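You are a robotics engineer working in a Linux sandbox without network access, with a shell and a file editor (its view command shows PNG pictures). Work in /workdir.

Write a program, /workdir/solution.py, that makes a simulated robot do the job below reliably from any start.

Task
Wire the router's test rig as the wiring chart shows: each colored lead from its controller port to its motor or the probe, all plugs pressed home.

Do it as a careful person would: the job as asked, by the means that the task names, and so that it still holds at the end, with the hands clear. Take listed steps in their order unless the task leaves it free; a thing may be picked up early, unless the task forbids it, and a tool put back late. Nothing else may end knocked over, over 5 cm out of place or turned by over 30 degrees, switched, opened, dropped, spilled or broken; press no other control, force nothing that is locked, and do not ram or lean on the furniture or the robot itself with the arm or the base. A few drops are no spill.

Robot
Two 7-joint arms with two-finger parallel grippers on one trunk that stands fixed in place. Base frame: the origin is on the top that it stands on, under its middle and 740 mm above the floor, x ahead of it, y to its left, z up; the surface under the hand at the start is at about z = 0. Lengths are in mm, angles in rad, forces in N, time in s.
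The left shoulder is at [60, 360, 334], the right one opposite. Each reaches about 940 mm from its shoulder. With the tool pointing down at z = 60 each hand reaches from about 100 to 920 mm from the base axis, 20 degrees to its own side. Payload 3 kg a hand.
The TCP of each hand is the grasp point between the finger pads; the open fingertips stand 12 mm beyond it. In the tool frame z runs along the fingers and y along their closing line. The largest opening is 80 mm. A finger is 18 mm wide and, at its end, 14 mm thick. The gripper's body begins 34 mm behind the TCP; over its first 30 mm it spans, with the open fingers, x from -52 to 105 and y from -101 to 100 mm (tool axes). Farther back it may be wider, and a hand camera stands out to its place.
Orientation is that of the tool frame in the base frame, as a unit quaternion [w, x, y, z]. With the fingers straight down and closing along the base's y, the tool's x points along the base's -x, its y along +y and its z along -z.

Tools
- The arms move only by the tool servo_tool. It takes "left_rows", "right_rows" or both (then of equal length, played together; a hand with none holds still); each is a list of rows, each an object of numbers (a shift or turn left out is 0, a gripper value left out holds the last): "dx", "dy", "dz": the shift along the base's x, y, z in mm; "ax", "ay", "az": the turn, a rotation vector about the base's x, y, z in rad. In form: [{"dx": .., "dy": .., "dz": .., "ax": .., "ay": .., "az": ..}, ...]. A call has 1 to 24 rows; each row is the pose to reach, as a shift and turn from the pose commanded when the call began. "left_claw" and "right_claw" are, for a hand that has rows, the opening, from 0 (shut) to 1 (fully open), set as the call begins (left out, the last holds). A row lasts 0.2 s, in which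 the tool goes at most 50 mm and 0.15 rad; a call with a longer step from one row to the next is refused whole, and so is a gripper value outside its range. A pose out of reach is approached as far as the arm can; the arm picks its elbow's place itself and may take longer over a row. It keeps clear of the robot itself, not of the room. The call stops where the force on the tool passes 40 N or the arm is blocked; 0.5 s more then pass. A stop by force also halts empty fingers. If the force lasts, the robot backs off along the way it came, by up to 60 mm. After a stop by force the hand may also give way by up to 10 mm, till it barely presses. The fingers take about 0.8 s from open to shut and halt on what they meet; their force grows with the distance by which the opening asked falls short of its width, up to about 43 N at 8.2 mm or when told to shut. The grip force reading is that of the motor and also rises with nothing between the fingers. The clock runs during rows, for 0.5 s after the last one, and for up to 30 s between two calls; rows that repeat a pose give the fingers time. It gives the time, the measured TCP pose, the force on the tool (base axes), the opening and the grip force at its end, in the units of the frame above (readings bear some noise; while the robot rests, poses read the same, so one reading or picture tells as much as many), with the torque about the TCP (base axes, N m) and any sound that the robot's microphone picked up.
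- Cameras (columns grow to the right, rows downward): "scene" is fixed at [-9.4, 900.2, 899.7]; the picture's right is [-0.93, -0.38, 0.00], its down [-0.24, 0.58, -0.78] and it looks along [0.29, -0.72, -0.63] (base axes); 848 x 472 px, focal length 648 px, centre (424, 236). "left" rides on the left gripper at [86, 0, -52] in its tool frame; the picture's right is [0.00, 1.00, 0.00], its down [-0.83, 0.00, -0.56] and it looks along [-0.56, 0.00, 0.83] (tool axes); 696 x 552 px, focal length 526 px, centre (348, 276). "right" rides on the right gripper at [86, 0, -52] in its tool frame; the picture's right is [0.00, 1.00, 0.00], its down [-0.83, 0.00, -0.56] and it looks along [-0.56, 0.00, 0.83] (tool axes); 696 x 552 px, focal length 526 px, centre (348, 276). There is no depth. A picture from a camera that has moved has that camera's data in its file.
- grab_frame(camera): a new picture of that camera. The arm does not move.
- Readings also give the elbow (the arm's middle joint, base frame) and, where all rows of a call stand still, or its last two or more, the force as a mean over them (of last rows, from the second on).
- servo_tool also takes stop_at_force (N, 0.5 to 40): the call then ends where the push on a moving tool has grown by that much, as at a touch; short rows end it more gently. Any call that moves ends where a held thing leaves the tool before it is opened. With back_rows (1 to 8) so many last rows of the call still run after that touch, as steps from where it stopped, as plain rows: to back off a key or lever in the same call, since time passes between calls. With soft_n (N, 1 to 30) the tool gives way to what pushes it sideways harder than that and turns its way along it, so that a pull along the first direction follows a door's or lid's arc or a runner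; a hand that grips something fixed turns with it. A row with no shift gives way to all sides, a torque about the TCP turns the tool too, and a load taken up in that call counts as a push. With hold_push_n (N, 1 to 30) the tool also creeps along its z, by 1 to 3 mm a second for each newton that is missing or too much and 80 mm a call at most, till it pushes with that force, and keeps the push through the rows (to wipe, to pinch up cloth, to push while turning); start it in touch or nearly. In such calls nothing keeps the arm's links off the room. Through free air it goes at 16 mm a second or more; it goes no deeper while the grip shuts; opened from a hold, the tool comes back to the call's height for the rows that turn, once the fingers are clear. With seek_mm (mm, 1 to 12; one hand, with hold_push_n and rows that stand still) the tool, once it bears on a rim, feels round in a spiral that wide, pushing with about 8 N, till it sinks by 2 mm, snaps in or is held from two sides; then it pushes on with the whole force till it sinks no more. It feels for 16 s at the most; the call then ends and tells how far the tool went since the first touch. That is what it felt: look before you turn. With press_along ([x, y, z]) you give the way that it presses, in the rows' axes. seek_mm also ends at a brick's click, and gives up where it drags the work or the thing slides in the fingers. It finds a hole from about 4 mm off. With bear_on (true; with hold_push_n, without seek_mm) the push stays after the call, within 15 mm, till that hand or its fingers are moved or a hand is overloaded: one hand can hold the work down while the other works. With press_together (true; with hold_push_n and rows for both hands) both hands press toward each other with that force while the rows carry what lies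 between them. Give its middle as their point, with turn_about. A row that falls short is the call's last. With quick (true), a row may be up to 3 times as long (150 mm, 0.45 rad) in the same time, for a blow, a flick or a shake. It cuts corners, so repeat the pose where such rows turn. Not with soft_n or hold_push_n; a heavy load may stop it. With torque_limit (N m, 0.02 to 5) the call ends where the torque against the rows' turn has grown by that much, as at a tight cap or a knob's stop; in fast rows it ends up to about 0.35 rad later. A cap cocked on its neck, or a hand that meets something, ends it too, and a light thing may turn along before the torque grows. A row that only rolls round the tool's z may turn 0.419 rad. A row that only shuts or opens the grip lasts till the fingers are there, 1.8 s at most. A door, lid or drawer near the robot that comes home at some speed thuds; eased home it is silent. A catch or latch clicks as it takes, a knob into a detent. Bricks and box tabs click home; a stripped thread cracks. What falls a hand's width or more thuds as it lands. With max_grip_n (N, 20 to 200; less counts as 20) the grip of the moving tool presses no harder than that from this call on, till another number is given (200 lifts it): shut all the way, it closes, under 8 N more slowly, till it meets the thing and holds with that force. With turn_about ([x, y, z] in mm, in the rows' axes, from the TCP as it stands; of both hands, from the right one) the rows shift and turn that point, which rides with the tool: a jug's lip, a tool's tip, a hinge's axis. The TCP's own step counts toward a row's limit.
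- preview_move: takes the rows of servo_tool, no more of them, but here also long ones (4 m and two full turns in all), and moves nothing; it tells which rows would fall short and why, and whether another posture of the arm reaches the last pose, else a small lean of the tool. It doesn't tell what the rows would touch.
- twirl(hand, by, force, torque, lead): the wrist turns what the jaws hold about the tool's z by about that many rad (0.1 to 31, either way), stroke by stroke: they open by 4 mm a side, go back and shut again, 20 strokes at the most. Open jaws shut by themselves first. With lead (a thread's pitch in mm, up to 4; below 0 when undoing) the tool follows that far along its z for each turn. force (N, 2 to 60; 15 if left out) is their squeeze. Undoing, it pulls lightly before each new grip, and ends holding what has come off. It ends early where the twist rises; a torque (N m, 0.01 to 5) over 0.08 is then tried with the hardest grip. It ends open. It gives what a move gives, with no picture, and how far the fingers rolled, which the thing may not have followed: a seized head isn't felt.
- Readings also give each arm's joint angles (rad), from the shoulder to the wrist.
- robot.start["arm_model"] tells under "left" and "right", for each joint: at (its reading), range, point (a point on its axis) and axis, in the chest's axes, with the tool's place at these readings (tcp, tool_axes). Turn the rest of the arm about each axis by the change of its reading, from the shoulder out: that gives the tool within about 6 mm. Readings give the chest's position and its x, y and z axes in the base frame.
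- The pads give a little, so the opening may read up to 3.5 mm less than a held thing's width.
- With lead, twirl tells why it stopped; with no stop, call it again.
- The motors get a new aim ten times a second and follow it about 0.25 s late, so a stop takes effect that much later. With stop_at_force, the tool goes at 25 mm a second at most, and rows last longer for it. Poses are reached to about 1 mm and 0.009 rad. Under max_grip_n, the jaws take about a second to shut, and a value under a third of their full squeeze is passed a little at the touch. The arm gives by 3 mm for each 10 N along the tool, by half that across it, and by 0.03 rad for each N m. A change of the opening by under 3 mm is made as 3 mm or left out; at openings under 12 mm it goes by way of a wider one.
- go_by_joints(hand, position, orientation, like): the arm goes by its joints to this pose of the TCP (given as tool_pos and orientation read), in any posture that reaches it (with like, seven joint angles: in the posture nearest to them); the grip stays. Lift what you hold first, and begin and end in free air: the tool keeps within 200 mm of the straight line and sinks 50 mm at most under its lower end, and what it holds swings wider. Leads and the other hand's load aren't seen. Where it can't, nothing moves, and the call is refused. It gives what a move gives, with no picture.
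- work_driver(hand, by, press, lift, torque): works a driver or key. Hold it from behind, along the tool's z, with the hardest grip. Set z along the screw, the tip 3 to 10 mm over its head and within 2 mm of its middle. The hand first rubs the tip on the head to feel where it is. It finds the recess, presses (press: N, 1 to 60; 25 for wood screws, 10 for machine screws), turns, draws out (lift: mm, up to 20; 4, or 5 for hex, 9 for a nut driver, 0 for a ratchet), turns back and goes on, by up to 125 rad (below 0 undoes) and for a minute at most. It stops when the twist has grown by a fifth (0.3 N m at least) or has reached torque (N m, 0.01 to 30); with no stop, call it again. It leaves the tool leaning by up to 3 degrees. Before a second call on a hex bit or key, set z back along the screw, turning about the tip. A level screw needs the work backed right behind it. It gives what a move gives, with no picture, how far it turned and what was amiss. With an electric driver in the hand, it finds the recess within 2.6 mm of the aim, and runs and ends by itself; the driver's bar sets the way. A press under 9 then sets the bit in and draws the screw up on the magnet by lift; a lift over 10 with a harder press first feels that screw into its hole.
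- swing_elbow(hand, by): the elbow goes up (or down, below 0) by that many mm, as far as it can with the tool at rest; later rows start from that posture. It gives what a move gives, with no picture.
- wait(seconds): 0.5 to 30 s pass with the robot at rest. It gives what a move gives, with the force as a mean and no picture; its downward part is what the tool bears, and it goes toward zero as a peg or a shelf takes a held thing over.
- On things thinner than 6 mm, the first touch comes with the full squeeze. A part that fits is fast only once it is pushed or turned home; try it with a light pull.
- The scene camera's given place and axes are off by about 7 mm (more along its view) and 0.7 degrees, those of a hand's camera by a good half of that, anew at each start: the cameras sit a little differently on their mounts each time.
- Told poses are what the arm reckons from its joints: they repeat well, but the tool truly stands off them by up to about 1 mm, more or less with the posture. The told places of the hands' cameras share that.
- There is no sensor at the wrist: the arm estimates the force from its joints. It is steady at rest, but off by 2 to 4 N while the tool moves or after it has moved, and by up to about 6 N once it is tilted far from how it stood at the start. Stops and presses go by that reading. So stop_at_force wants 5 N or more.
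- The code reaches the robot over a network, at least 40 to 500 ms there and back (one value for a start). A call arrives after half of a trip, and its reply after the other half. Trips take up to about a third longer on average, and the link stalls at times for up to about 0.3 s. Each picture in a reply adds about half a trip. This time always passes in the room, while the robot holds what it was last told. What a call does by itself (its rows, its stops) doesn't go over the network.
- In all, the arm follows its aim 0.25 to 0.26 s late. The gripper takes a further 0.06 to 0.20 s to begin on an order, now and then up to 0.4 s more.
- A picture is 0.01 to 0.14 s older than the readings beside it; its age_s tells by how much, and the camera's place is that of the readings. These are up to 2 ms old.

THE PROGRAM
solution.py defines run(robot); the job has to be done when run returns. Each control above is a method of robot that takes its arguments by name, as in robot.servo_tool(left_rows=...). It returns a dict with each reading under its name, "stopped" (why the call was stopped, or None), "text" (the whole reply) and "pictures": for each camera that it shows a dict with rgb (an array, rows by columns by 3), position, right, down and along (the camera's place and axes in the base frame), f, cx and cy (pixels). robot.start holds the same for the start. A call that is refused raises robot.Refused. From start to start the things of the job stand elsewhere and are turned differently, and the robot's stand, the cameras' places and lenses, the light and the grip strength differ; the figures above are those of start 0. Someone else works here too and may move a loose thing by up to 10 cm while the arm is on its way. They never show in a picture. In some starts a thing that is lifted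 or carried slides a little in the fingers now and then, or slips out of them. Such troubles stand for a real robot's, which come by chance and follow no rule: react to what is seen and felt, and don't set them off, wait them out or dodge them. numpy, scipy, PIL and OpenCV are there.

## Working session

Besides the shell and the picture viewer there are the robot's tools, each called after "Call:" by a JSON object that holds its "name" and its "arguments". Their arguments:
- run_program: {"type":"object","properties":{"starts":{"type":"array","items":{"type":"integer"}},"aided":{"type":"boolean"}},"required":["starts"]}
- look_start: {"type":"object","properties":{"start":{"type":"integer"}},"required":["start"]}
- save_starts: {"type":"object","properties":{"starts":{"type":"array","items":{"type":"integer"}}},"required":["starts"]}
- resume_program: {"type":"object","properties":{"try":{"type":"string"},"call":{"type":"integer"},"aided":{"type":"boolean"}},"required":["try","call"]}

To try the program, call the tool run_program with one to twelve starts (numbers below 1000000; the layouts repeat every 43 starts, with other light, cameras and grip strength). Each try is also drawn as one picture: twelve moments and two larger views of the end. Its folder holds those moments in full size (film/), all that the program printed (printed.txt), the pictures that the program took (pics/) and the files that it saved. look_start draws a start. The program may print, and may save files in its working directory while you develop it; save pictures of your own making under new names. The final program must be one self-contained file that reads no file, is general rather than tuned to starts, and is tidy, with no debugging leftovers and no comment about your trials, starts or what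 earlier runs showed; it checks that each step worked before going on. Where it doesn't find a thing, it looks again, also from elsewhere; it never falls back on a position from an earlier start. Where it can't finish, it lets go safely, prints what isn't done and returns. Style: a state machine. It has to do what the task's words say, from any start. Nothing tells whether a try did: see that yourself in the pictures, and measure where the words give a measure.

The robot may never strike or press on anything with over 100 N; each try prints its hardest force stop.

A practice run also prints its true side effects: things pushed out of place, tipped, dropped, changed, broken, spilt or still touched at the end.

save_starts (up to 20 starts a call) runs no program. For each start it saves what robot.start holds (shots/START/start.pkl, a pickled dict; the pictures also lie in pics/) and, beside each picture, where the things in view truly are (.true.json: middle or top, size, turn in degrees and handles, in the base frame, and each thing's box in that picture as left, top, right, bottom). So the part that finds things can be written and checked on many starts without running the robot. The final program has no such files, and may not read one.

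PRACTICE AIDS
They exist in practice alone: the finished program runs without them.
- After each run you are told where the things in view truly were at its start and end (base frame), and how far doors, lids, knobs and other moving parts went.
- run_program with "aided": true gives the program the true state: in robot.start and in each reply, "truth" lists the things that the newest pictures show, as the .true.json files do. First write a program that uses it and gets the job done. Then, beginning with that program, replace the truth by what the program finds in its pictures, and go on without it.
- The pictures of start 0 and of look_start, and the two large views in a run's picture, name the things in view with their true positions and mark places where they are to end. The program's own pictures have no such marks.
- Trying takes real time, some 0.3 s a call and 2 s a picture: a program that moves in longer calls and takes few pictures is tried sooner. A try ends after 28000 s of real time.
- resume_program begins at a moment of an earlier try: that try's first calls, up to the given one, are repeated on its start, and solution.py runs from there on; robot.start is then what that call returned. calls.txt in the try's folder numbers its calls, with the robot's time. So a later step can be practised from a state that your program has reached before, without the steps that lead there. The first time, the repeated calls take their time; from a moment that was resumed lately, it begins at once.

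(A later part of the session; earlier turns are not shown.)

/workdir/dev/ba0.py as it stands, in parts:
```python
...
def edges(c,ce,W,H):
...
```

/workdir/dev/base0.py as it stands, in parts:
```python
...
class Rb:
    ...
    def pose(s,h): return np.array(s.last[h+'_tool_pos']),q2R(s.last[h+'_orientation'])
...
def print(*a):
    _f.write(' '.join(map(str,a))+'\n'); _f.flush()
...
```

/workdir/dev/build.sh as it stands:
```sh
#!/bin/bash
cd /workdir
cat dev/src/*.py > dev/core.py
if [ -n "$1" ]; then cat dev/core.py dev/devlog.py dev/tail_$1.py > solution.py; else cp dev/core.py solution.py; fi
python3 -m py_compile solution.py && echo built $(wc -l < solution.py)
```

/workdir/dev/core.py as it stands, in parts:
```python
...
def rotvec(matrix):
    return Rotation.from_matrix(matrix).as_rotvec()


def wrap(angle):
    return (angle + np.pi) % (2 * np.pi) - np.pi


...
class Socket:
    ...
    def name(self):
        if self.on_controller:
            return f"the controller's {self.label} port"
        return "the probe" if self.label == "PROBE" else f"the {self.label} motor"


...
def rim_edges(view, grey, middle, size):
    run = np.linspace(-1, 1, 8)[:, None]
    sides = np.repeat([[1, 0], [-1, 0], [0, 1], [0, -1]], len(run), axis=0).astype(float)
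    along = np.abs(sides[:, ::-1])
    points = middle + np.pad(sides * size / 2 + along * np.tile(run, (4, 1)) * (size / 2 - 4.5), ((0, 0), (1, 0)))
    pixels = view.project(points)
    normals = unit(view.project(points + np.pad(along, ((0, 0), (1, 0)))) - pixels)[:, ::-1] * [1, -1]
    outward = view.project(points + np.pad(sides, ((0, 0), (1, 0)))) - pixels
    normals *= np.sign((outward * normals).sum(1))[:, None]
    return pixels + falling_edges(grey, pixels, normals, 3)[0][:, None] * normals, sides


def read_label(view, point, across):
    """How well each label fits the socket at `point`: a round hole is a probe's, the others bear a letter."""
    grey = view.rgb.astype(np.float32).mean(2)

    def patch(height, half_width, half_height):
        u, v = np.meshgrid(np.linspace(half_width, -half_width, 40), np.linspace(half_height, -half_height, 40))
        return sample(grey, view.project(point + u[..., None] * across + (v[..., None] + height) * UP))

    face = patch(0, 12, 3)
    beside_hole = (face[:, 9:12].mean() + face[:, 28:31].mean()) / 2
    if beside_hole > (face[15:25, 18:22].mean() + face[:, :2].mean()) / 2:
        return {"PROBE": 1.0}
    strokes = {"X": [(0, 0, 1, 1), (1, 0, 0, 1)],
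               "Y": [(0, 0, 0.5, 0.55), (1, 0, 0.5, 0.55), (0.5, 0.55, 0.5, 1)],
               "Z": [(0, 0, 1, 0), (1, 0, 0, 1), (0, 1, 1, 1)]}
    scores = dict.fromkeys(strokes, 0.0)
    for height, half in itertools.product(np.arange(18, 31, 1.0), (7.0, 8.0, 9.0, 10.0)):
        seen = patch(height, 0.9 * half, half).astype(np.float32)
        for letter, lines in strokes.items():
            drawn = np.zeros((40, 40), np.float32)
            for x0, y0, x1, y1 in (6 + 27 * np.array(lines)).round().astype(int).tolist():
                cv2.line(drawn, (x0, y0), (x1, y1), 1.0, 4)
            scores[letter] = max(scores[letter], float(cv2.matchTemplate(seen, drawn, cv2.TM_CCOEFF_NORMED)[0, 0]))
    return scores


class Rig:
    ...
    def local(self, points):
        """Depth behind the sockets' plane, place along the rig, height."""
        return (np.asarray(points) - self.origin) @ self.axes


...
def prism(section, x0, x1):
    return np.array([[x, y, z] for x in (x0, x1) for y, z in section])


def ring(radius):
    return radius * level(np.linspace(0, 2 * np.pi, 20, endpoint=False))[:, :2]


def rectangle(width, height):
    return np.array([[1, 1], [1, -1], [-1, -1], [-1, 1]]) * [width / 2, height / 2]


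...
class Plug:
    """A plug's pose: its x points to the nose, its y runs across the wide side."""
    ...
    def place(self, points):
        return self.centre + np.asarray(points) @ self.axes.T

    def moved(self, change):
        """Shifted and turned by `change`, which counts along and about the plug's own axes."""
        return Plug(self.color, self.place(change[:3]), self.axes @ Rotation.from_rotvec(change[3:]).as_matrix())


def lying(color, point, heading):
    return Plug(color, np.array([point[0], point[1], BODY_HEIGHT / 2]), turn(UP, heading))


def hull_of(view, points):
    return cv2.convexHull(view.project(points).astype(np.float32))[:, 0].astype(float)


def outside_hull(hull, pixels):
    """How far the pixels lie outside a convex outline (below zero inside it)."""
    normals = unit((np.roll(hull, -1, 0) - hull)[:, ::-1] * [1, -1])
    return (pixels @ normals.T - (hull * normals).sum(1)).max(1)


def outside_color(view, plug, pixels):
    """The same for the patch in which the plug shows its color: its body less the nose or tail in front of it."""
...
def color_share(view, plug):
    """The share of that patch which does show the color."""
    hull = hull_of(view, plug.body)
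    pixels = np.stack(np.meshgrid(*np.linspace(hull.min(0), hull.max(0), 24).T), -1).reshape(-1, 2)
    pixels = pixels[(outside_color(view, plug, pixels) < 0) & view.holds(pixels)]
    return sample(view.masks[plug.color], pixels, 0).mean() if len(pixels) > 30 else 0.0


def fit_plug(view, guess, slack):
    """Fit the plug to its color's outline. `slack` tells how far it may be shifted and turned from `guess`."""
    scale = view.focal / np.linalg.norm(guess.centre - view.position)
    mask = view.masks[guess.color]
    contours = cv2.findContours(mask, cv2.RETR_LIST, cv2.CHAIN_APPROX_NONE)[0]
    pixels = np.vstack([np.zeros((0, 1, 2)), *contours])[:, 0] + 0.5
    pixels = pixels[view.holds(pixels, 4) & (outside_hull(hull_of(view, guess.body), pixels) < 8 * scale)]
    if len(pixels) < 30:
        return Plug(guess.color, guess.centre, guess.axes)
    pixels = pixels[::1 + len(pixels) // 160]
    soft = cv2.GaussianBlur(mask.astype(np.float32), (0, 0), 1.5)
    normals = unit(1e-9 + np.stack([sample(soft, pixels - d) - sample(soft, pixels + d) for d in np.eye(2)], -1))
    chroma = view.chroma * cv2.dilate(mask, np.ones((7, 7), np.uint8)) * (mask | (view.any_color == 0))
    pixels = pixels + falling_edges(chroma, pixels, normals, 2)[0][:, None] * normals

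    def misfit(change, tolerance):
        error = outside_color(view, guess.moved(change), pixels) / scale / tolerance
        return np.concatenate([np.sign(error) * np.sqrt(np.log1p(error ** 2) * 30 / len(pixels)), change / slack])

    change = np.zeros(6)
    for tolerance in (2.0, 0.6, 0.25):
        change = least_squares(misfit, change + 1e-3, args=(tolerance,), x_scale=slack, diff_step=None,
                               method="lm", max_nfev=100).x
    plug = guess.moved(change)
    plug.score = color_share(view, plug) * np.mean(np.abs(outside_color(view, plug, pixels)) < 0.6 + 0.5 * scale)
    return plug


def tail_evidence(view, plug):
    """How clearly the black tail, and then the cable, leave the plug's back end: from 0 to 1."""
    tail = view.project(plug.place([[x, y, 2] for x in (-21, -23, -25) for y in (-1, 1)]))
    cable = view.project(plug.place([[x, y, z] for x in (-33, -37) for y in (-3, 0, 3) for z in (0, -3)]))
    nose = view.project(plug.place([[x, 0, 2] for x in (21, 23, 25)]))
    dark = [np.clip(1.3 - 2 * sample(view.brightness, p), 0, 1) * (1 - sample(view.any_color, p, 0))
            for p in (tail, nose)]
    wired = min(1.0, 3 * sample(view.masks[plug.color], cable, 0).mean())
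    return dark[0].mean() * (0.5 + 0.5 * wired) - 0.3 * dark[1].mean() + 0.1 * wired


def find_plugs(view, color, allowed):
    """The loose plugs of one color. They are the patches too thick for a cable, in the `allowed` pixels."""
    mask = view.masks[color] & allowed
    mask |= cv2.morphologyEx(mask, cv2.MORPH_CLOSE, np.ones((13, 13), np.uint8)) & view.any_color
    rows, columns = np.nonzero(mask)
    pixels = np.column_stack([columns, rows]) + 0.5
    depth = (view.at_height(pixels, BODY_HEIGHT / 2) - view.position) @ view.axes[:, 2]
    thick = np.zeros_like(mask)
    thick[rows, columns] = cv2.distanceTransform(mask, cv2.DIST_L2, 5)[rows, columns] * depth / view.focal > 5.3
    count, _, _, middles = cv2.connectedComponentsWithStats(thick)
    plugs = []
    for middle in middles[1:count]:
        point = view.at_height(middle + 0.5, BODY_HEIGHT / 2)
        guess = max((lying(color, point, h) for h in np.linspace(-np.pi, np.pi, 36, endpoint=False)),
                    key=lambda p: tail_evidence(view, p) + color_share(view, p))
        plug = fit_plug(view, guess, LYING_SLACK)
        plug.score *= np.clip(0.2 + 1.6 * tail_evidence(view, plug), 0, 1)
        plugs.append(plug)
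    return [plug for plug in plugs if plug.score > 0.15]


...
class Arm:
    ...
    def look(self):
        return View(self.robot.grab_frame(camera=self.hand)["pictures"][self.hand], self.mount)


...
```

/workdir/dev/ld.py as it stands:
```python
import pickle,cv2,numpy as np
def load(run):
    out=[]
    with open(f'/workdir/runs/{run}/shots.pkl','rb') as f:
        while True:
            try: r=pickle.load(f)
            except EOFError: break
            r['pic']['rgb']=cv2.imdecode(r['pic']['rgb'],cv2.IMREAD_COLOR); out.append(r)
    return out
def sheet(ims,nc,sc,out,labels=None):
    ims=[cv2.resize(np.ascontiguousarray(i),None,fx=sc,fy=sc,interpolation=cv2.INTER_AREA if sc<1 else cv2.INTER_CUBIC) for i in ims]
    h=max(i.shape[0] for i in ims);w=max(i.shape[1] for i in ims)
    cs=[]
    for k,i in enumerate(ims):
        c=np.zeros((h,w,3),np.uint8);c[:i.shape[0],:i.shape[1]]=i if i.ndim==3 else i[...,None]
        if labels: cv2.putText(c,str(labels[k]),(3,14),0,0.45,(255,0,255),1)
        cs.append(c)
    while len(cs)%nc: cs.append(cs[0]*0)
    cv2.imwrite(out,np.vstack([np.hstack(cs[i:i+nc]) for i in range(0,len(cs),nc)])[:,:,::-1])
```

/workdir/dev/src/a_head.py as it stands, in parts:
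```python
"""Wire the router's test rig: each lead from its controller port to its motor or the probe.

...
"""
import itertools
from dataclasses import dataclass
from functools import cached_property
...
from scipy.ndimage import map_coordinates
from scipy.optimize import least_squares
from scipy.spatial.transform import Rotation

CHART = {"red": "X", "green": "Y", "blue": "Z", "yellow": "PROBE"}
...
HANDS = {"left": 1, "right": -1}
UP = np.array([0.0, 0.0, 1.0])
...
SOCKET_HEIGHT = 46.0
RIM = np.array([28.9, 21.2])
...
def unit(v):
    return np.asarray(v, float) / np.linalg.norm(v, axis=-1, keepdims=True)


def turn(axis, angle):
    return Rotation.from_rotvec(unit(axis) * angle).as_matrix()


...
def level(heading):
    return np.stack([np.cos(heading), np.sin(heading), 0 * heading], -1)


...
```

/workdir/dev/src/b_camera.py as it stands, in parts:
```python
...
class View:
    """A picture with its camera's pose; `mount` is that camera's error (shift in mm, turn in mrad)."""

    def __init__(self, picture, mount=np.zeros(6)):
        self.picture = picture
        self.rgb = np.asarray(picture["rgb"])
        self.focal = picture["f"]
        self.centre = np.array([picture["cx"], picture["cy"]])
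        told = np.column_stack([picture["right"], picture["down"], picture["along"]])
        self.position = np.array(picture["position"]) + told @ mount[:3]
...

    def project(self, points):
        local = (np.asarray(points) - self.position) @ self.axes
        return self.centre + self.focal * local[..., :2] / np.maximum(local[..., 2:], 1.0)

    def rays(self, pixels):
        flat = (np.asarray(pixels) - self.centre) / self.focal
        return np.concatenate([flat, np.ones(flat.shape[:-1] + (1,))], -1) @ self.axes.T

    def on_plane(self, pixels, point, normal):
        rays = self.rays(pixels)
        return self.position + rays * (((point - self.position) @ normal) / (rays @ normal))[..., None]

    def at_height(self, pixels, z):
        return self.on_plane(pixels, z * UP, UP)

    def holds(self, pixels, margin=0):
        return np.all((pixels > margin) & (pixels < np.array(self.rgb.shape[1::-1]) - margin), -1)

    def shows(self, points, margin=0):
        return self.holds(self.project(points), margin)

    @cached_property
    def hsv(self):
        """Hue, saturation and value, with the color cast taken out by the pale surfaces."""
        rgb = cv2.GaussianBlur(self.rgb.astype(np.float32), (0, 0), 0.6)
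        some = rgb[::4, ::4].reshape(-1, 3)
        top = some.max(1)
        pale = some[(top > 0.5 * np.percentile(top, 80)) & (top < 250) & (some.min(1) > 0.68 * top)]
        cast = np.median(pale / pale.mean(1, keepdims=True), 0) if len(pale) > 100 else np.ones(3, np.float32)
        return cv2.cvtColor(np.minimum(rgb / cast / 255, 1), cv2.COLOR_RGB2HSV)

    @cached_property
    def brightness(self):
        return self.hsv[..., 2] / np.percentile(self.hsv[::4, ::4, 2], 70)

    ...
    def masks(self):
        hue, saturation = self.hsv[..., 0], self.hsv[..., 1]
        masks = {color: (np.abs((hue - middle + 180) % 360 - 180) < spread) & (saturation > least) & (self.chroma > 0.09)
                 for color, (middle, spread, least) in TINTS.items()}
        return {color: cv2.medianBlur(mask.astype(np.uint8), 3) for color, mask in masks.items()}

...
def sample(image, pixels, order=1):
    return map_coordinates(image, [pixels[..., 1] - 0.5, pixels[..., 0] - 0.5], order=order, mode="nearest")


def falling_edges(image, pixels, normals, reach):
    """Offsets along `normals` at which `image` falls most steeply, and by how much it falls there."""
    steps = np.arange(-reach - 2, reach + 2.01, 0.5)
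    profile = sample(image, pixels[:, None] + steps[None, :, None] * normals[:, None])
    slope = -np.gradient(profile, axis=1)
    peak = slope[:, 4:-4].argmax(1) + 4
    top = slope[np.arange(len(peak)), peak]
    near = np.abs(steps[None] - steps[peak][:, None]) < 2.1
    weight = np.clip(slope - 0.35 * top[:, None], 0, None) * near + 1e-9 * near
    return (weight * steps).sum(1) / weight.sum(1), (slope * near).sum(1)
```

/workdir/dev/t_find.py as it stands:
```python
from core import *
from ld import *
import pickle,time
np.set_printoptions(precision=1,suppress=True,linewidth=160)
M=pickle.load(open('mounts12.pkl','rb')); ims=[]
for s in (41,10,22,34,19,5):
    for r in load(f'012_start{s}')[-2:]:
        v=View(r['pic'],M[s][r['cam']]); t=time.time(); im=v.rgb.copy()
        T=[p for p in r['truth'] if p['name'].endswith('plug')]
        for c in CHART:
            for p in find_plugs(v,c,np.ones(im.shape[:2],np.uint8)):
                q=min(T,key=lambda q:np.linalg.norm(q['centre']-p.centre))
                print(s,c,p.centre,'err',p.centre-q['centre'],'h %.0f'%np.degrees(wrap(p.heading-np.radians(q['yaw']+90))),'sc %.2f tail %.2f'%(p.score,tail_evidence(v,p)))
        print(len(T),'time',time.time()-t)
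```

```bash
cd /workdir/dev; python3 - <<'E'
p='/workdir/dev/src/a_head.py'; s=open(p).read()
s=s.replace("from scipy.optimize import least_squares\n","")
s+='''def robust_fit(errors, slack, tolerances, weight=1.0):
    """The change, of about `slack` at most, that brings the bulk of `errors(change)` near zero."""
    change = np.zeros(len(slack))
    for tolerance in tolerances:
        error = errors(change)
        slopes = np.column_stack([errors(change + step) - error for step in np.diag(slack) / 500]) * 500
        weighted = slopes.T * weight / (tolerance ** 2 + error ** 2)
        change -= slack * np.linalg.solve(weighted @ slopes + np.eye(len(slack)), weighted @ error + change / slack)
    return change


'''
open(p,'w').write(s)
p='/workdir/dev/src/d_plugs.py'; s=open(p).read()
a=s.index("    def misfit(change, tolerance):"); b=s.index("    plug.score = color_share")
s=s[:a]+'''    plug = guess.moved(robust_fit(lambda change: outside_color(view, guess.moved(change), pixels) / scale,
                                  slack, np.geomspace(2.0, 0.2, 12), 40 / len(pixels)))
'''+s[b:]
s=s.replace('''    return cv2.convexHull(view.project(points).astype(np.float32))[:, 0].astype(float)
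''','''    pixels = view.project(points)
    return pixels[cv2.convexHull(pixels.astype(np.float32), returnPoints=False)[:, 0]]
''')
open(p,'w').write(s)
E
cat > src/c_rig.py <<'E'
# ---------------------------------------------------------------- the rig

@dataclass(eq=False)
class Socket:
    label: str
    on_controller: bool
    point: np.ndarray
    filled: bool = False

    @property
    def color(self):
        return next(color for color, label in CHART.items() if label == self.label)

    @property
    def name(self):
        if self.on_controller:
            return f"the controller's {self.label} port"
        return "the probe" if self.label == "PROBE" else f"the {self.label} motor"


@dataclass
class Rim:
    """A socket's white rim in one picture: its rough middle, pixels on its edges and the side of each."""
    hand: str
    view: View
    middle: np.ndarray
    pixels: np.ndarray
    sides: np.ndarray


def find_rims(hand, view):
    smooth = cv2.GaussianBlur(view.grey, (0, 0), 0.7)
    rims = []
    for threshold in range(45, 225, 12):
        contours, tree = cv2.findContours((smooth > threshold).astype(np.uint8), cv2.RETR_CCOMP,
                                          cv2.CHAIN_APPROX_NONE)
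        for contour, links in zip(contours, tree[0] if contours else []):
            if links[3] >= 0 or links[2] < 0 or not 50 < len(contour) < 900:
                continue
            pixels = contour[:, 0] + 0.5
            rays = unit(view.rays(pixels))
            if rays[:, 0].min() < 0.2 or rays[:, 2].max() > -0.2:
                continue
            outline = view.on_plane(pixels, view.at_height(pixels.mean(0), SOCKET_HEIGHT), level(0.0))
            size = np.ptp(outline[:, 1:], axis=0)
            middle = (outline.max(0) + outline.min(0)) / 2
            if (np.abs(size / RIM - 1).max() < 0.2 and view.shows(outline, 6).all()
                    and cv2.contourArea(outline[:, 1:].astype(np.float32)) > 0.88 * size.prod()
                    and all(np.linalg.norm(middle - rim.middle) > 15 for rim in rims)):
                rims.append(Rim(hand, view, middle, *rim_edges(view, middle, size)))
    return rims


def rim_edges(view, middle, size):
    run = np.linspace(-1, 1, 8)[:, None]
    sides = np.repeat([[1, 0], [-1, 0], [0, 1], [0, -1]], len(run), axis=0).astype(float)
    along = np.abs(sides[:, ::-1])
    points = middle + np.pad(sides * size / 2 + along * np.tile(run, (4, 1)) * (size / 2 - 4.5), ((0, 0), (1, 0)))
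    pixels = view.project(points)
    normals = unit(view.project(points + np.pad(along, ((0, 0), (1, 0)))) - pixels)[:, ::-1] * [1, -1]
    outward = view.project(points + np.pad(sides, ((0, 0), (1, 0)))) - pixels
    normals *= np.sign((outward * normals).sum(1))[:, None]
    return pixels + falling_edges(view.grey, pixels, normals, 3)[:, None] * normals, sides


def read_label(view, point, across):
    """How well each label fits the socket at `point`: a round hole is a probe's, the others bear a letter."""
    def patch(half_width, low, high, step):
        u, v = np.meshgrid(np.linspace(half_width, -half_width, 40), np.arange(high, low, -step))
        return sample(view.grey, view.project(point + u[..., None] * across + v[..., None] * UP))

    face = patch(12, -1.5, 1.5, 0.5).mean(0)
    if face[9:12].mean() + face[28:31].mean() > face[18:22].mean() + face[:2].mean():
        return {"PROBE": 1.0}
    strokes = {"X": [(0, 0, 1, 1), (1, 0, 0, 1)],
               "Y": [(0, 0, 0.5, 0.55), (1, 0, 0.5, 0.55), (0.5, 0.55, 0.5, 1)],
               "Z": [(0, 0, 1, 0), (1, 0, 0, 1), (0, 1, 1, 1)]}
    patches = [patch(0.9 * half, 18 - half, 30 + half, half / 20) for half in (7, 8, 9, 10)]
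    scores = {}
    for letter, lines in strokes.items():
        drawn = np.zeros((40, 40), np.float32)
        for x0, y0, x1, y1 in (6 + 27 * np.array(lines)).round().astype(int).tolist():
            cv2.line(drawn, (x0, y0), (x1, y1), 1.0, 4)
        scores[letter] = max(0.0, *(cv2.matchTemplate(seen, drawn, cv2.TM_CCOEFF_NORMED).max() for seen in patches))
    return scores


def calibrate(rims, groups):
    """Fit both cameras' errors, the sockets' plane and each group's place in it to the rims' edges.

    Returns the cameras' errors, the plane's origin and heading, the sockets' points and each rim's misfit.
    """
    pixels, sides = np.array([r.pixels for r in rims]), np.array([r.sides for r in rims])
    places, told = np.array([r.view.position for r in rims]), np.array([r.view.axes for r in rims])
    rays = np.array([r.view.rays(r.pixels) @ r.view.axes for r in rims])
    camera = np.array([list(HANDS).index(r.hand) for r in rims])
    middles = np.array([r.middle for r in rims])
    sight = middles - places
    scale = np.array([r.view.focal for r in rims]) / np.linalg.norm(sight, axis=1)
    scale = scale[:, None] * np.where(sides[..., 0] != 0, 1.0, np.hypot(*unit(sight)[:, :2].T)[:, None])
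    rough = np.array([middles[groups == g, 1].mean() for g in range(groups.max() + 1)])

    def layout(x):
        origin, heading = np.array([np.median(middles[:, 0]) + x[12], 0, 0]), x[14] / 1000
        points = origin + (rough + x[16:])[:, None] * level(heading + np.pi / 2) + (SOCKET_HEIGHT + x[13]) * UP
        return x[:12].reshape(2, 6), origin, heading, points

    def errors(x):
        mounts, _, heading, points = layout(x)
        axes = turn(UP, heading)
        eyes = (places + np.einsum("nij,nj->ni", told, mounts[camera, :3]) - points[groups]) @ axes
        ways = rays @ (told @ Rotation.from_rotvec(mounts[:, 3:] / 1000).as_matrix()[camera]).transpose(0, 2, 1) @ axes
        hits = eyes[:, None, 1:] - ways[..., 1:] * eyes[:, None, :1] / ways[..., :1]
        return (((hits * sides).sum(2) - np.abs(sides) @ RIM / 2) * scale - x[15]).ravel()

    slack = np.concatenate([np.tile([6, 6, 8, 9, 9, 9], 2), [20, 0.15, 30, 0.5], np.full(len(rough), 20)])
    fit = robust_fit(errors, slack, np.geomspace(10, 0.4, 12), 0.2)
    return *layout(fit), np.sqrt((errors(fit).reshape(pixels.shape[:2]) ** 2).mean(1))


def in_groups(rims):
    """The rims that lie in the common plane, sorted along it, and the number of the socket that each shows."""
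    face = np.median([rim.middle[0] for rim in rims])
    rims = sorted((rim for rim in rims if abs(rim.middle[0] - face) < 45), key=lambda rim: rim.middle[1])
    return rims, np.concatenate([[0], np.cumsum(np.diff([rim.middle[1] for rim in rims]) > 20)])


class Rig:
    """The sockets with their labels, and the errors of the hand cameras."""

    def __init__(self, rims):
        rims, groups = in_groups(rims)
        misfit = calibrate(rims, groups)[-1]
        rims, groups = in_groups([rim for rim, e in zip(rims, misfit) if e <= max(1.0, np.median(misfit))])
        mounts, self.origin, self.heading, points, _ = calibrate(rims, groups)
        self.mounts, self.axes = dict(zip(HANDS, mounts)), turn(UP, self.heading)
        self.sightings = {hand: len({id(rim.view) for rim in rims if rim.hand == hand}) for hand in HANDS}
        self.sockets = []
        for g, point in enumerate(points):
            votes = Counter()
            for rim in itertools.compress(rims, groups == g):
                scores = read_label(rim.view.corrected(self.mounts[rim.hand]), point, self.axes[:, 1])
                votes.update({label: score ** 4 for label, score in scores.items()})
            in_row = np.sum(np.linalg.norm(points - point, axis=1) < 70) > 1
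            self.sockets.append(Socket(votes.most_common(1)[0][0], bool(in_row), point))

    @property
    def complete(self):
        found = sorted((s.label, s.on_controller) for s in self.sockets)
        wanted = sorted(itertools.product(CHART.values(), (False, True)))
        return found == wanted and min(self.sightings.values()) >= 4

    def local(self, points):
        """Depth behind the sockets' plane, place along the rig, height."""
        return (np.asarray(points) - self.origin) @ self.axes


E
python3 - <<'E'
p='/workdir/dev/src/a_head.py'; s=open(p).read()
s=s.replace("import itertools\n","import copy\nimport itertools\nfrom collections import Counter\n")
open(p,'w').write(s)
p='/workdir/dev/src/b_camera.py'; s=open(p).read()
a=s.index('    """A picture with its camera'); b=s.index("    def project(")
s=s[:a]+'''    """A picture with its camera's pose."""

    def __init__(self, picture):
        self.rgb = np.asarray(picture["rgb"])
        self.focal = picture["f"]
        self.centre = np.array([picture["cx"], picture["cy"]])
        self.position = np.array(picture["position"])
        self.axes = np.column_stack([picture["right"], picture["down"], picture["along"]])

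    def corrected(self, mount):
        """The view with the camera's error taken out: a shift in mm and a turn in mrad, in its own axes."""
        view = copy.copy(self)
        view.position = self.position + self.axes @ mount[:3]
        view.axes = self.axes @ Rotation.from_rotvec(mount[3:] / 1000).as_matrix()
        return view

'''+s[b:]
s=s.replace('''    @cached_property
    def hsv''','''    @cached_property
    def grey(self):
        return self.rgb.astype(np.float32).mean(2)

    @cached_property
    def hsv''')
s=s.replace(", and by how much it falls there.",".").replace("    return (weight * steps).sum(1) / weight.sum(1), (slope * near).sum(1)","    return (weight * steps).sum(1) / weight.sum(1)")
open(p,'w').write(s)
p='/workdir/dev/src/d_plugs.py'; s=open(p).read()
s=s.replace("normals, 2)[0][:, None]","normals, 2)[:, None]")
open(p,'w').write(s)
p='/workdir/dev/src/e_arm.py'; s=open(p).read()
s=s.replace('["pictures"][self.hand], self.mount)','["pictures"][self.hand]).corrected(self.mount)')
open(p,'w').write(s)
E
./build.sh; cat > t_rigs.py <<'E'
from core import *
from ld import *
import pickle,time
np.set_printoptions(precision=1,suppress=True,linewidth=160)
old=pickle.load(open('mounts12.pkl','rb'));out={}
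for s in (41,10,22,34,19,5):
    R=load(f'012_start{s}'); t=time.time(); rims=[x for r in R[:12] for x in find_rims(r['cam'],View(r['pic']))]; t1=time.time(); rig=Rig(rims); out[s]=rig.mounts
    print(s,'%.1f %.1f'%(t1-t,time.time()-t1),rig.complete,rig.origin[0].round(1),round(rig.heading,4),rig.sockets[0].point[2].round(1),[(k.label[0],int(k.on_controller),round(k.point[1],1)) for k in rig.sockets]); print('  ',[(rig.mounts[h],old[s][h]) for h in HANDS])
pickle.dump(out,open('mounts12b.pkl','wb'))
E
python3 t_rigs.py; sed -i "s/View(r\['pic'\],M\[s\]\[r\['cam'\]\])/View(r['pic']).corrected(M[s][r['cam']])/; s/mounts12.pkl/mounts12b.pkl/" t_find.py; python3 t_find.py | grep -v time | awk 'NR%2==0'
```

```text
built 572
41 1.4 1.3 False 474.5 -0.0015 45.9 [('X', 0, np.float64(-265.7)), ('P', 0, np.float64(-140.7)), ('P', 1, np.float64(-8.6)), ('Z', 1, np.float64(42.6)), ('Y', 1, np.float64(94.6)), ('X', 1, np.float64(146.6)), ('Z', 0, np.float64(278.7))]
   [(array([ 0.3, -1.1, -1. , -1.8,  2.6,  5.7]), array([ 0.3, -0.9, -0.5,  0.2,  2.3,  5.8])), (array([-2.8, -1.3, -0.6, -4. ,  0.5,  3.3]), array([-2.8, -1.5, -0.1, -3.1,  0.5,  3.7]))]
10 1.4 1.2 True 475.0 -0.0001 45.9 [('X', 0, np.float64(-365.9)), ('P', 0, np.float64(-240.9)), ('P', 1, np.float64(-108.8)), ('Z', 1, np.float64(-56.7)), ('Y', 1, np.float64(-4.6)), ('X', 1, np.float64(47.4)), ('Z', 0, np.float64(180.1)), ('Y', 0, np.float64(305.4))]
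   [(array([-2. ,  2.8, -9.5, -3.1, -5.4,  0.9]), array([-2. ,  2.7, -9.3, -2.9, -5.5,  1. ])), (array([-1.7, -3.9,  5.7, -4.6, -0.7, -0.1]), array([-1.8, -4. ,  5.9, -4.7, -0.4, -0.3]))]
22 1.3 1.3 True 475.0 -0.0012 45.9 [('X', 0, np.float64(-365.3)), ('P', 0, np.float64(-240.4)), ('P', 1, np.float64(-108.7)), ('Z', 1, np.float64(-56.8)), ('Y', 1, np.float64(-5.1)), ('X', 1, np.float64(46.7)), ('Z', 0, np.float64(178.5)), ('Y', 0, np.float64(303.1))]
   [(array([-2.7,  1.3,  0.8, -4.8,  3.9,  5.1]), array([-2.6,  1.2,  1.2, -4.5,  3.7,  5.1])), (array([-1.2,  2.9,  2.2,  2.3, -5.9, -2.8]), array([-1.2,  2.8,  2.5,  2.2, -6. , -3. ]))]
34 1.7 1.5 True 475.2 0.0015 45.8 [('X', 0, np.float64(-364.4)), ('P', 0, np.float64(-239.6)), ('P', 1, np.float64(-107.6)), ('Z', 1, np.float64(-55.7)), ('Y', 1, np.float64(-3.8)), ('X', 1, np.float64(48.3)), ('Z', 0, np.float64(180.6)), ('Y', 0, np.float64(305.6))]
   [(array([-1.2,  1.1, -2.8,  0.9, -1.9,  6.3]), array([-1.2,  0.9, -2.3,  1.2, -1.9,  6.4])), (array([-0.4,  1.6,  4.3,  5.1,  2.3, -4.2]), array([-0.4,  1.4,  4.7,  5.3,  2.4, -4.2]))]
19 1.7 1.4 True 474.3 -0.001 45.9 [('X', 0, np.float64(-365.1)), ('P', 0, np.float64(-240.1)), ('P', 1, np.float64(-108.2)), ('Z', 1, np.float64(-56.3)), ('Y', 1, np.float64(-4.3)), ('X', 1, np.float64(47.6)), ('Z', 0, np.float64(179.6)), ('Y', 0, np.float64(304.8))]
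   [(array([ 0.8, -0. ,  6.7,  3.5,  2.2, -1.4]), array([ 0.8, -0.2,  7.2,  4.1,  2.4, -1.3])), (array([-2.8,  1.5,  1. ,  1.9,  1.9, -7.3]), array([-2.8,  1.3,  1.3,  2.2,  2. , -7.5]))]
5 1.3 1.3 True 475.1 -0.001 46.0 [('X', 0, np.float64(-365.6)), ('P', 0, np.float64(-240.6)), ('P', 1, np.float64(-108.6)), ('Z', 1, np.float64(-56.5)), ('Y', 1, np.float64(-4.5)), ('X', 1, np.float64(47.5)), ('Z', 0, np.float64(179.8)), ('Y', 0, np.float64(305.0))]
   [(array([ 2.3,  0.3, -1.4,  5.8,  1.6, -6.7]), array([ 2.4,  0.3, -1.3,  6.2,  1.4, -6.6])), (array([-0.5, -0.4, -3.7, -0.5,  0.8,  3.6]), array([-0.5, -0.5, -3.7, -0.5,  0.8,  3.6]))]
41 blue [447.4 336.7   4.8] err [ 0.4 -1.3 -3.2] h 0 sc 0.94 tail 1.07
41 red [ 319.7 -331.5    7.9] err [-1.3 -0.5 -0.1] h -0 sc 0.92 tail 1.03
41 blue [ 374.  -271.8    6.9] err [-2.   0.2 -1.1] h 1 sc 0.61 tail 1.03
10 red [426.2 382.3  10.3] err [-0.8  2.3  2.3] h 0 sc 1.00 tail 1.07
10 blue [434.  199.7   6.3] err [-2.  -1.3 -5.7] h 0 sc 0.84 tail 1.07
10 red [ 454.6 -233.1    5.3] err [-1.4 -1.1 -2.7] h 0 sc 0.89 tail 1.08
10 blue [ 309.9 -404.7    7.6] err [-2.1 -1.7 -0.4] h -0 sc 0.98 tail 1.08
22 red [459.1 226.5   4.1] err [ 0.1 -3.5 -3.9] h 0 sc 0.91 tail 1.10
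22 blue [399.1 236.8   6.5] err [-0.9 -2.2 -1.5] h -1 sc 0.92 tail 1.01
22 red [ 363.1 -374.9    8.1] err [ 0.1 -1.9  0.1] h -0 sc 0.89 tail 1.01
22 green [ 303.9 -452.4    7.9] err [-0.1 -1.4 -0.1] h 0 sc 0.94 tail 1.07
22 yellow [ 451.7 -290.8    5.4] err [-0.3 -0.8 -1.6] h -1 sc 0.86 tail 1.01
34 green [169.9 363.6   8.4] err [0.9 1.6 0.4] h 0 sc 0.99 tail 1.01
34 yellow [373.9 438.1   8. ] err [0.9 2.1 1. ] h -0 sc 0.95 tail 1.08
34 green [ 248.3 -249.8    5.3] err [ 1.3 -0.8 -2.7] h 1 sc 0.90 tail 1.05
34 yellow [ 273.9 -172.     4.8] err [-0.1 -0.  -2.2] h 1 sc 0.76 tail 0.92
19 green [315.7 167.7   6. ] err [-1.3  0.7 -2. ] h -7 sc 0.33 tail 0.28
19 yellow [372.7 309.2   6. ] err [-0.3  1.2 -1. ] h 1 sc 0.89 tail 1.05
19 green [ 337.7 -448.5    8.3] err [-1.3 -0.5  0.3] h -0 sc 0.74 tail 1.07
19 yellow [ 310.7 -292.5    4.5] err [-3.3  0.5 -3.5] h 2 sc 0.90 tail 0.90
5 green [239.7 125.3   3.9] err [-0.3 -0.7 -4.1] h -1 sc 0.85 tail 1.04
5 yellow [396.4 311.6   4.3] err [ 0.4  0.6 -2.7] h 0 sc 0.89 tail 1.06
5 green [239.  127.6   5.9] err [-1.   1.6 -2.1] h 10 sc 0.36 tail 1.09
5 blue [ 344.2 -365.4    8. ] err [-0.8 -0.4  0. ] h -1 sc 0.96 tail 0.88
```

```bash
cd /workdir/dev; cat > vis.py <<'E'
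from core import *
import json
def crop(v,p,half=None,size=240,extra=()):
    u=v.project(p.centre); sc=v.focal/np.linalg.norm(p.centre-v.position); half=half or 32*sc; k=size/2/half
    A=np.array([[k,0,size/2-k*(u[0]-.5)-.5],[0,k,size/2-k*(u[1]-.5)-.5]])
    im=cv2.warpAffine(v.rgb,A,(size,size),flags=cv2.INTER_CUBIC)
    for q,col in [(p,(255,255,255))]+[(e,(0,255,255)) for e in extra]:
      for pts in (q.body,q.nose):
        h=(hull_of(v,pts)-u)*k+size/2-.5; cv2.polylines(im,[(h*16).astype(np.int32)],True,col,1,cv2.LINE_AA,4)
    return im
def loadpng(f):
    j=json.load(open(f[:-4]+'.json')); j['rgb']=cv2.imread(f)[:,:,::-1].copy(); return j
def tool_of(pic):
    v=View(pic); s,c=0.5592,0.829
    Rc=np.array([[0,-c,-s],[1,0,0],[0,-s,c]]); R=v.axes@Rc.T; return v.position-R@[86,0,-52],R
E
cat > t_hand.py <<'E'
from vis import *
from ld import *
import pickle
np.set_printoptions(precision=2,suppress=True,linewidth=160)
print(json.load(open('../runs/008_start0/pics/013_left.json')))
K=np.array([-0.41,0.15,10.91,-1.58,-3.74,-1.96]); ims=[]
for n in (10,13,15):
    pic=loadpng(f'../runs/008_start0/pics/0{n}_left.png'); v=View(pic).corrected(K); p,R=tool_of(pic)
    h=np.arctan2(R[1,0],R[0,0]); A=turn(UP,h)
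    for d in ([0]*6,[4,0,2,0,.1,0],[-4,0,-3,0,-.15,0]):
        g=Plug('red',p+A@[3,0,-8],A).moved(np.array(d,float))
        f=fit_plug(v,g,np.array([5,1,4,.05,.15,.03])); print(n,p,A.T@(f.centre-p),rotvec(A.T@f.axes),'tip',A.T@(f.place([27,0,0])-p),f.score)
    ims.append(crop(v,f,size=400))
M=pickle.load(open('mounts12b.pkl','rb'))
for s in (10,22,19):
  for r in load(f'012_start{s}')[2:8]:
    v=View(r['pic']).corrected(M[s][r['cam']]); T=[p for p in r['truth'] if p['name'].endswith('plug')]
    for c in CHART:
        for p in find_plugs(v,c,np.ones(v.rgb.shape[:2],np.uint8)):
            if not T or not v.shows(p.centre,50) or np.linalg.norm(p.centre-v.position)>260: continue
            q=min(T,key=lambda q:np.linalg.norm(q['centre']-p.centre))
            if np.linalg.norm(q['centre']-p.centre)>30: continue
            print(s,c,p.centre,'err',p.centre-q['centre'],'h %.0f'%np.degrees(wrap(p.heading-np.radians(q['yaw']+90))),'sc %.2f d %.0f'%(p.score,np.linalg.norm(p.centre-v.position))); ims.append(crop(v,p,size=400))
sheet(ims[:12],4,1,'g.png')
E
python3 t_hand.py
```

```text
{'position': [334.5, 186.7, 164.4], 'right': [0.9986, -0.0522, -0.0009], 'down': [-0.0497, -0.9554, 0.2912], 'along': [-0.0161, -0.2908, -0.9566], 'f': 526.1, 'cx': 348.0, 'cy': 276.0, 'age_s': 0.022}
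10 [331.67 119.59  15.3 ] [ 3.36 -0.12 -8.54] [ 0.01  0.06 -0.  ] tip [ 30.31  -0.17 -10.23] 0.990634188134042
10 [331.67 119.59  15.3 ] [ 3.36 -0.11 -8.48] [ 0.01  0.07 -0.  ] tip [ 30.3   -0.18 -10.25] 0.9969040247678018
10 [331.67 119.59  15.3 ] [ 3.35 -0.12 -8.62] [ 0.01  0.06 -0.  ] tip [ 30.3   -0.17 -10.21] 0.9843643515002823
13 [330.93 119.85  89.45] [ 3.22 -0.21 -8.93] [0.01 0.05 0.  ] tip [ 30.18  -0.1  -10.36] 0.9779754673355018
13 [330.93 119.85  89.45] [ 3.23 -0.21 -8.88] [0.01 0.06 0.  ] tip [ 30.18  -0.1  -10.37] 0.9779754673355018
13 [330.93 119.85  89.45] [ 3.23 -0.21 -9.04] [0.01 0.05 0.  ] tip [ 30.2   -0.1  -10.31] 0.9749382764431556
15 [410.02  47.35  70.5 ] [ 3.28 -0.24 -8.77] [0.01 0.05 0.01] tip [ 30.24   0.1  -10.25] 0.9968944099378882
15 [410.02  47.35  70.5 ] [ 3.29 -0.23 -8.72] [0.01 0.06 0.01] tip [ 30.24   0.1  -10.26] 0.9968944099378882
15 [410.02  47.35  70.5 ] [ 3.29 -0.24 -8.87] [0.01 0.05 0.01] tip [ 30.26   0.11 -10.2 ] 0.9968944099378882
10 blue [436.99 200.72  10.4 ] err [ 0.99 -0.28 -1.6 ] h -1 sc 0.96 d 214
10 yellow [460.18 275.41  10.82] err [-1.82  1.41  3.82] h -0 sc 0.82 d 216
10 red [ 455.75 -234.27    8.67] err [-0.25 -2.27  0.67] h 1 sc 1.00 d 203
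10 yellow [ 397.59 -340.69    6.08] err [ 0.59 -2.69 -0.92] h -1 sc 0.98 d 188
10 blue [436.16 202.14  11.2 ] err [ 0.16  1.14 -0.8 ] h 1 sc 0.97 d 205
10 yellow [462.19 275.73   8.02] err [0.19 1.73 1.02] h 1 sc 0.94 d 241
10 red [ 457.45 -234.69    5.96] err [ 1.45 -2.69 -2.04] h -1 sc 0.99 d 211
10 yellow [ 398.54 -345.48    2.35] err [ 1.54 -7.48 -4.65] h -1 sc 0.95 d 250
10 blue [436.04 201.87  11.6 ] err [ 0.04  0.87 -0.4 ] h -1 sc 0.96 d 211
10 yellow [461.62 275.83   8.74] err [-0.38  1.83  1.74] h -2 sc 0.89 d 219
10 red [ 455.88 -234.08    8.49] err [-0.12 -2.08  0.49] h 1 sc 0.99 d 199
22 red [459.05 229.53   8.45] err [ 0.05 -0.47  0.45] h -1 sc 1.00 d 210
22 blue [400.09 238.6    8.17] err [ 0.09 -0.4   0.17] h 0 sc 0.99 d 182
22 blue [ 425.09 -376.56    3.69] err [ 2.09 -3.56 -4.31] h -1 sc 1.00 d 220
22 yellow [ 451.59 -291.39    7.92] err [-0.41 -1.39  0.92] h 1 sc 0.71 d 203
22 red [460.53 229.89   5.68] err [ 1.53 -0.11 -2.32] h 1 sc 0.99 d 217
22 blue [400.59 238.82   6.68] err [ 0.59 -0.18 -1.32] h 1 sc 0.97 d 197
22 yellow [ 453.78 -294.01    3.87] err [ 1.78 -4.01 -3.13] h -3 sc 0.96 d 238
22 red [458.68 229.55   8.92] err [-0.32 -0.45  0.92] h -0 sc 1.00 d 208
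22 blue [399.81 238.64   9.42] err [-0.19 -0.36  1.42] h 0 sc 0.98 d 184
22 yellow [ 452.75 -292.25    5.8 ] err [ 0.75 -2.25 -1.2 ] h 1 sc 0.91 d 207
19 blue [ 455.82 -225.03    6.72] err [-0.18 -0.03 -1.28] h 2 sc 0.99 d 212
19 red [337.43 257.75   6.64] err [-0.57  1.75 -1.36] h -0 sc 0.76 d 193
19 yellow [372.97 312.86   2.87] err [-0.03  4.86 -4.13] h 1 sc 0.96 d 224
19 blue [ 456.42 -226.24    5.79] err [ 0.42 -1.24 -2.21] h -2 sc 0.95 d 214
19 blue [ 455.19 -225.84    7.69] err [-0.81 -0.84 -0.31] h 0 sc 1.00 d 206
```

View /workdir/dev/g.png

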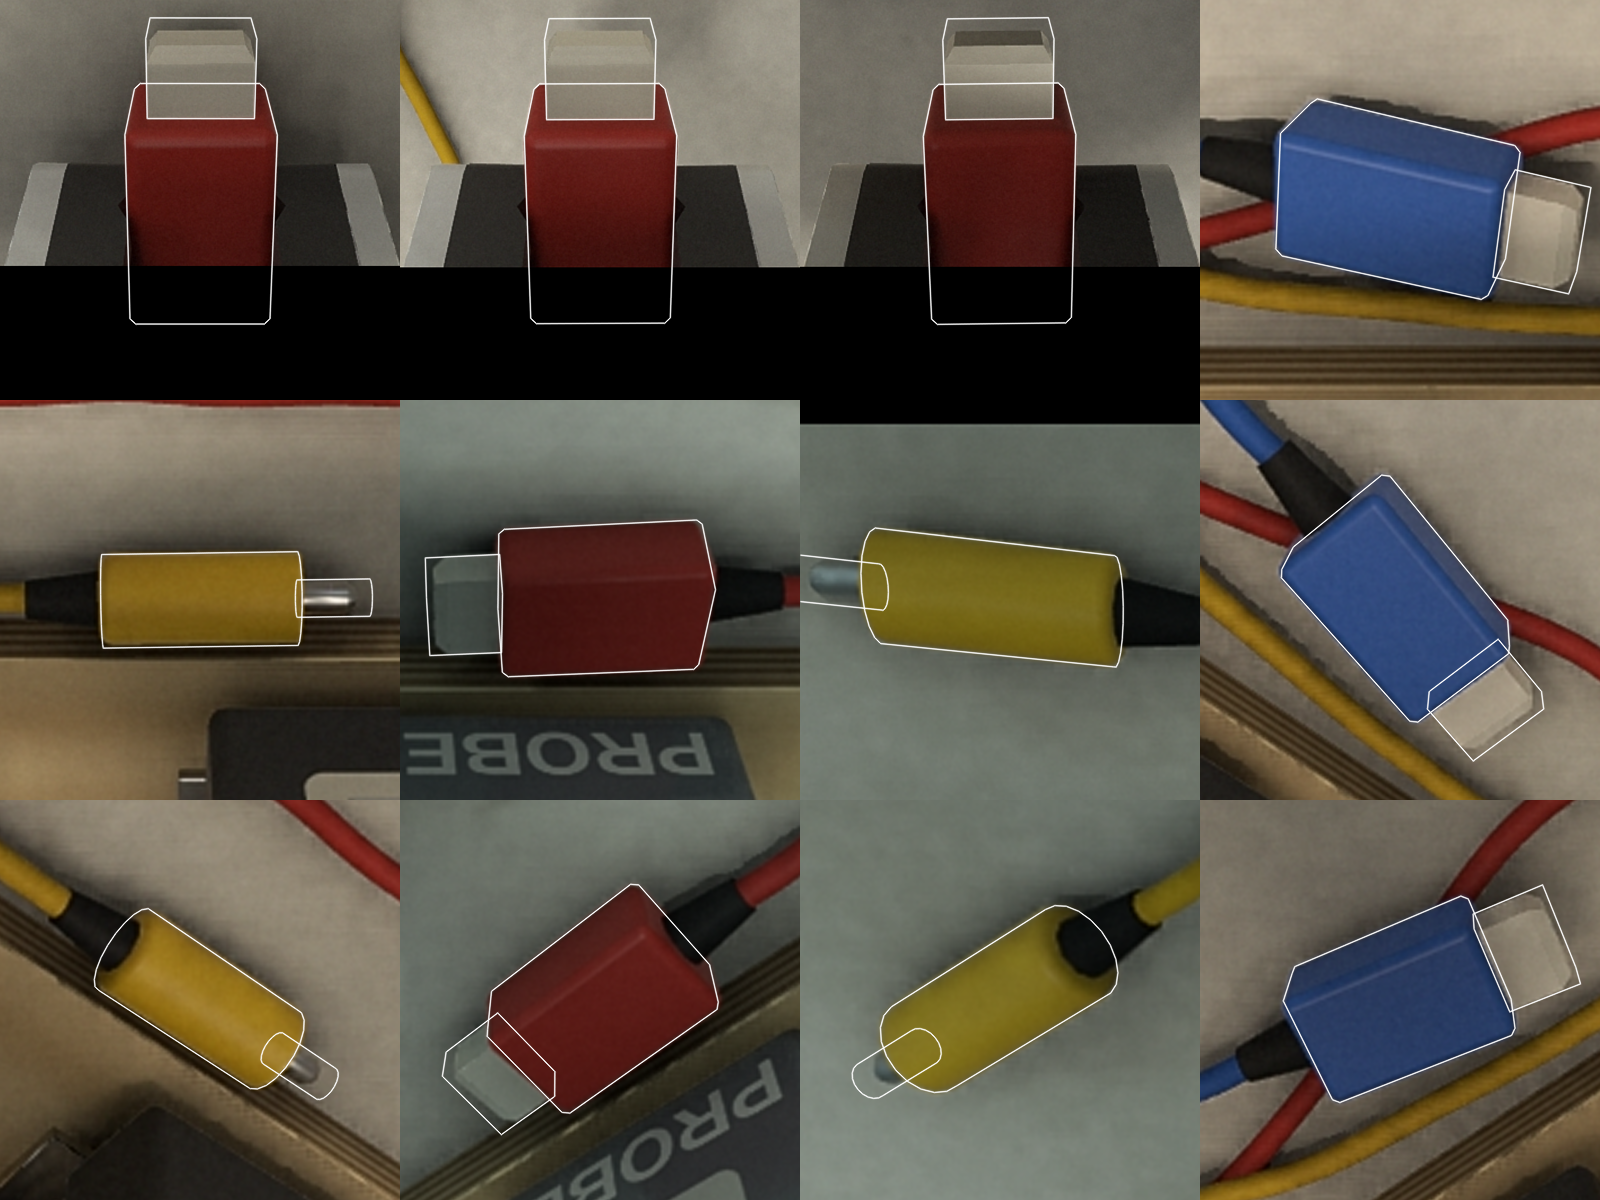

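```bash
cd /workdir/dev; python3 - <<'E'
p='/workdir/dev/src/d_plugs.py'; s=open(p).read()
a=s.index("def fit_plug("); b=s.index("def tail_evidence")
s=s[:a]+'''def color_edges(view, guess):
    """Pixels on the outline of the plug's color, near where `guess` would show."""
    mask = view.masks[guess.color]
    contours = cv2.findContours(mask, cv2.RETR_LIST, cv2.CHAIN_APPROX_NONE)[0]
    pixels = np.vstack([np.zeros((0, 1, 2)), *contours])[:, 0] + 0.5
    near = outside_hull(hull_of(view, guess.body), pixels) < 8 * view.scale(guess.centre)
    pixels = pixels[view.holds(pixels, 4) & near]
    pixels = pixels[::1 + len(pixels) // 160]
    soft = cv2.GaussianBlur(mask.astype(np.float32), (0, 0), 1.5)
    normals = unit(1e-9 + np.stack([sample(soft, pixels - d) - sample(soft, pixels + d) for d in np.eye(2)], -1))
    chroma = view.chroma * cv2.dilate(mask, np.ones((7, 7), np.uint8)) * (mask | (view.any_color == 0))
    return pixels + falling_edges(chroma, pixels, normals, 2)[:, None] * normals


def fit_plug(views, guess, slack):
    """Fit the plug to its color's outlines. `slack` tells how far it may be shifted and turned from `guess`."""
    edges = [color_edges(view, guess) for view in views]
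    if min(map(len, edges)) < 30:
        return Plug(guess.color, guess.centre, guess.axes)

    def errors(change):
        moved = guess.moved(change)
        return np.concatenate([outside_color(view, moved, pixels) / view.scale(guess.centre)
                               for view, pixels in zip(views, edges)])

    change = robust_fit(errors, slack, np.geomspace(2.0, 0.2, 12), 40 / len(edges[0]))
    plug = guess.moved(change)
    close = np.abs(errors(change)) < 0.5 + 0.6 / views[0].scale(guess.centre)
    plug.score = np.mean([color_share(view, plug) for view in views]) * close.mean()
    return plug


'''+s[b:]
s=s.replace("fit_plug(view, guess, LYING","fit_plug([view], guess, LYING")
open(p,'w').write(s)
p='/workdir/dev/src/b_camera.py'; s=open(p).read()
s=s.replace('''    def rays(self''','''    def scale(self, point):
        """Pixels for each mm at that point."""
        return self.focal / np.linalg.norm(point - self.position)

    def rays(self''')
open(p,'w').write(s)
E
./build.sh; cat > t_shape.py <<'E'
import core
from vis import *
from ld import *
import pickle
from scipy.optimize import least_squares
np.set_printoptions(precision=2,suppress=True,linewidth=160)
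M=pickle.load(open('mounts12b.pkl','rb')); items=[]
for s in (41,10,22,34,19,5):
  R=load(f'012_start{s}'); T={}
  for r in R:
    for q in r['truth']:
        if q['name'].endswith('plug'): T[(q['name'],q['centre'][1]>0)]=q
  V=[View(r['pic']).corrected(M[s][r['cam']]) for r in R[:12]]
  for q in T.values():
    g=lying(q['name'].split()[0],q['centre'],np.radians(q['yaw']+90))
    vs=[v for v in V if v.shows(g.body,8).all() and v.scale(g.centre)>1.9 and color_share(v,g)>.7]
    if len(vs)>=3:
        p=fit_plug(vs,g,np.array([8,8,4,.1,.1,.3]))
        if p.score>.85: items.append((p,[(v,color_edges(v,p)) for v in vs])); print(s,p.color,len(vs),p.centre-q['centre'],p.centre[2].round(1),rotvec(turn(UP,p.heading).T@p.axes))
def setshape(x,rnd):
    L,W,H,r,tr,nw,nh=x[:7]
    if rnd: core.ROUND_BODY=np.vstack([prism(ring(H/2-r*(1-np.cos(a))),r*(1-np.sin(a))-L/2,L/2-r*(1-np.sin(a))) for a in np.linspace(0,np.pi/2,4)]); core.ROUND_NOSE=prism(ring(nw/2),L/2,25)
    else:
        d=unit(np.array([p for p in itertools.product((0,1,2),repeat=3) if max(p)==2],float))
        core.FLAT_BODY=np.array([np.array(sg)*(np.array([L,W,H])/2-r+r*e) for sg in itertools.product((1,-1),repeat=3) for e in d]); core.FLAT_NOSE=prism(rectangle(nw,nh),L/2,26)
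    core.TAIL=np.vstack([prism(ring(tr),-L/2,-L/2)[:20],prism(ring(3.2),-28,-28)[:20]])
for rnd in (False,True):
    its=[i for i in items if i[0].is_round==rnd][:8]; x0=np.array([31,20,15,1.5,5,5 if rnd else 14.5,8,0.])
    def err(x):
        setshape(x0+x[:8],rnd)
        return np.concatenate([(outside_color(v,p.moved(x[8+6*i:14+6*i]),px)-x[7])/v.scale(p.centre) for i,(p,vs) in enumerate(its) for v,px in vs])
    x=robust_fit(err,np.r_[[1]*7,.5,np.tile([2,2,2,.05,.05,.05],len(its))],[.3,.2,.15,.15,.15]); print(len(its),x0+x[:8],np.median(np.abs(err(x))),[ (its[i][0].moved(x[8+6*i:14+6*i]).centre[2]).round(1) for i in range(len(its))])
E
time python3 t_shape.py
```

```text
built 587
41 blue 3 [ 0.81 -0.38 -1.04] 7.0 [-0.03  0.    0.  ]
10 red 5 [ 0.29 -2.11 -0.37] 7.6 [ 0.09 -0.    0.  ]
10 blue 5 [-0.16  0.73  0.25] 12.2 [-0.1  -0.04 -0.  ]
22 red 5 [ 0.69 -0.66 -0.91] 7.1 [-0.12  0.    0.  ]
22 blue 3 [ 0.33 -0.47 -0.46] 7.5 [-0.09  0.02  0.  ]
34 red 5 [ 0.37  1.54 -0.79] 7.2 [-0.08  0.04  0.  ]
34 blue 4 [-0.42  1.65 -0.82] 7.2 [-0.08 -0.   -0.  ]
19 blue 5 [-0.37 -0.64 -1.03] 7.0 [ 0.12 -0.01  0.  ]
5 red 5 [ 0.48 -1.8  -1.05] 7.0 [ 0.1  -0.01  0.  ]
5 blue 5 [ 1.34  1.62 -1.47] 6.5 [-0.09 -0.01 -0.  ]
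8 [31.77 19.66 15.3   2.02  4.67 14.51  8.96 -0.04] 0.0735241538490258 [np.float64(7.2), np.float64(7.9), np.float64(12.6), np.float64(7.5), np.float64(7.5), np.float64(7.3), np.float64(7.3), np.float64(7.6)]Traceback (most recent call last):
  File "/workdir/dev/t_shape.py", line 32, in <module>
    x=robust_fit(err,np.r_[[1]*7,.5,np.tile([2,2,2,.05,.05,.05],len(its))],[.3,.2,.15,.15,.15]); print(len(its),x0+x[:8],np.median(np.abs(err(x))),[ (its[i][0].moved(x[8+6*i:14+6*i]).centre[2]).round(1) for i in range(len(its))])
  File "/workdir/dev/core.py", line 68, in robust_fit
    error = errors(change)
  File "/workdir/dev/t_shape.py", line 31, in err
    return np.concatenate([(outside_color(v,p.moved(x[8+6*i:14+6*i]),px)-x[7])/v.scale(p.centre) for i,(p,vs) in enumerate(its) for v,px in vs])
           ~~~~~~~~~~~~~~^^^^^^^^^^^^^^^^^^^^^^^^^^^^^^^^^^^^^^^^^^^^^^^^^^^^^^^^^^^^^^^^^^^^^^^^^^^^^^^^^^^^^^^^^^^^^^^^^^^^^^^^^^^^^^^^^^^^^^^
ValueError: need at least one array to concatenate

real	0m21.843s
user	0m17.127s
sys	0m5.347s
```

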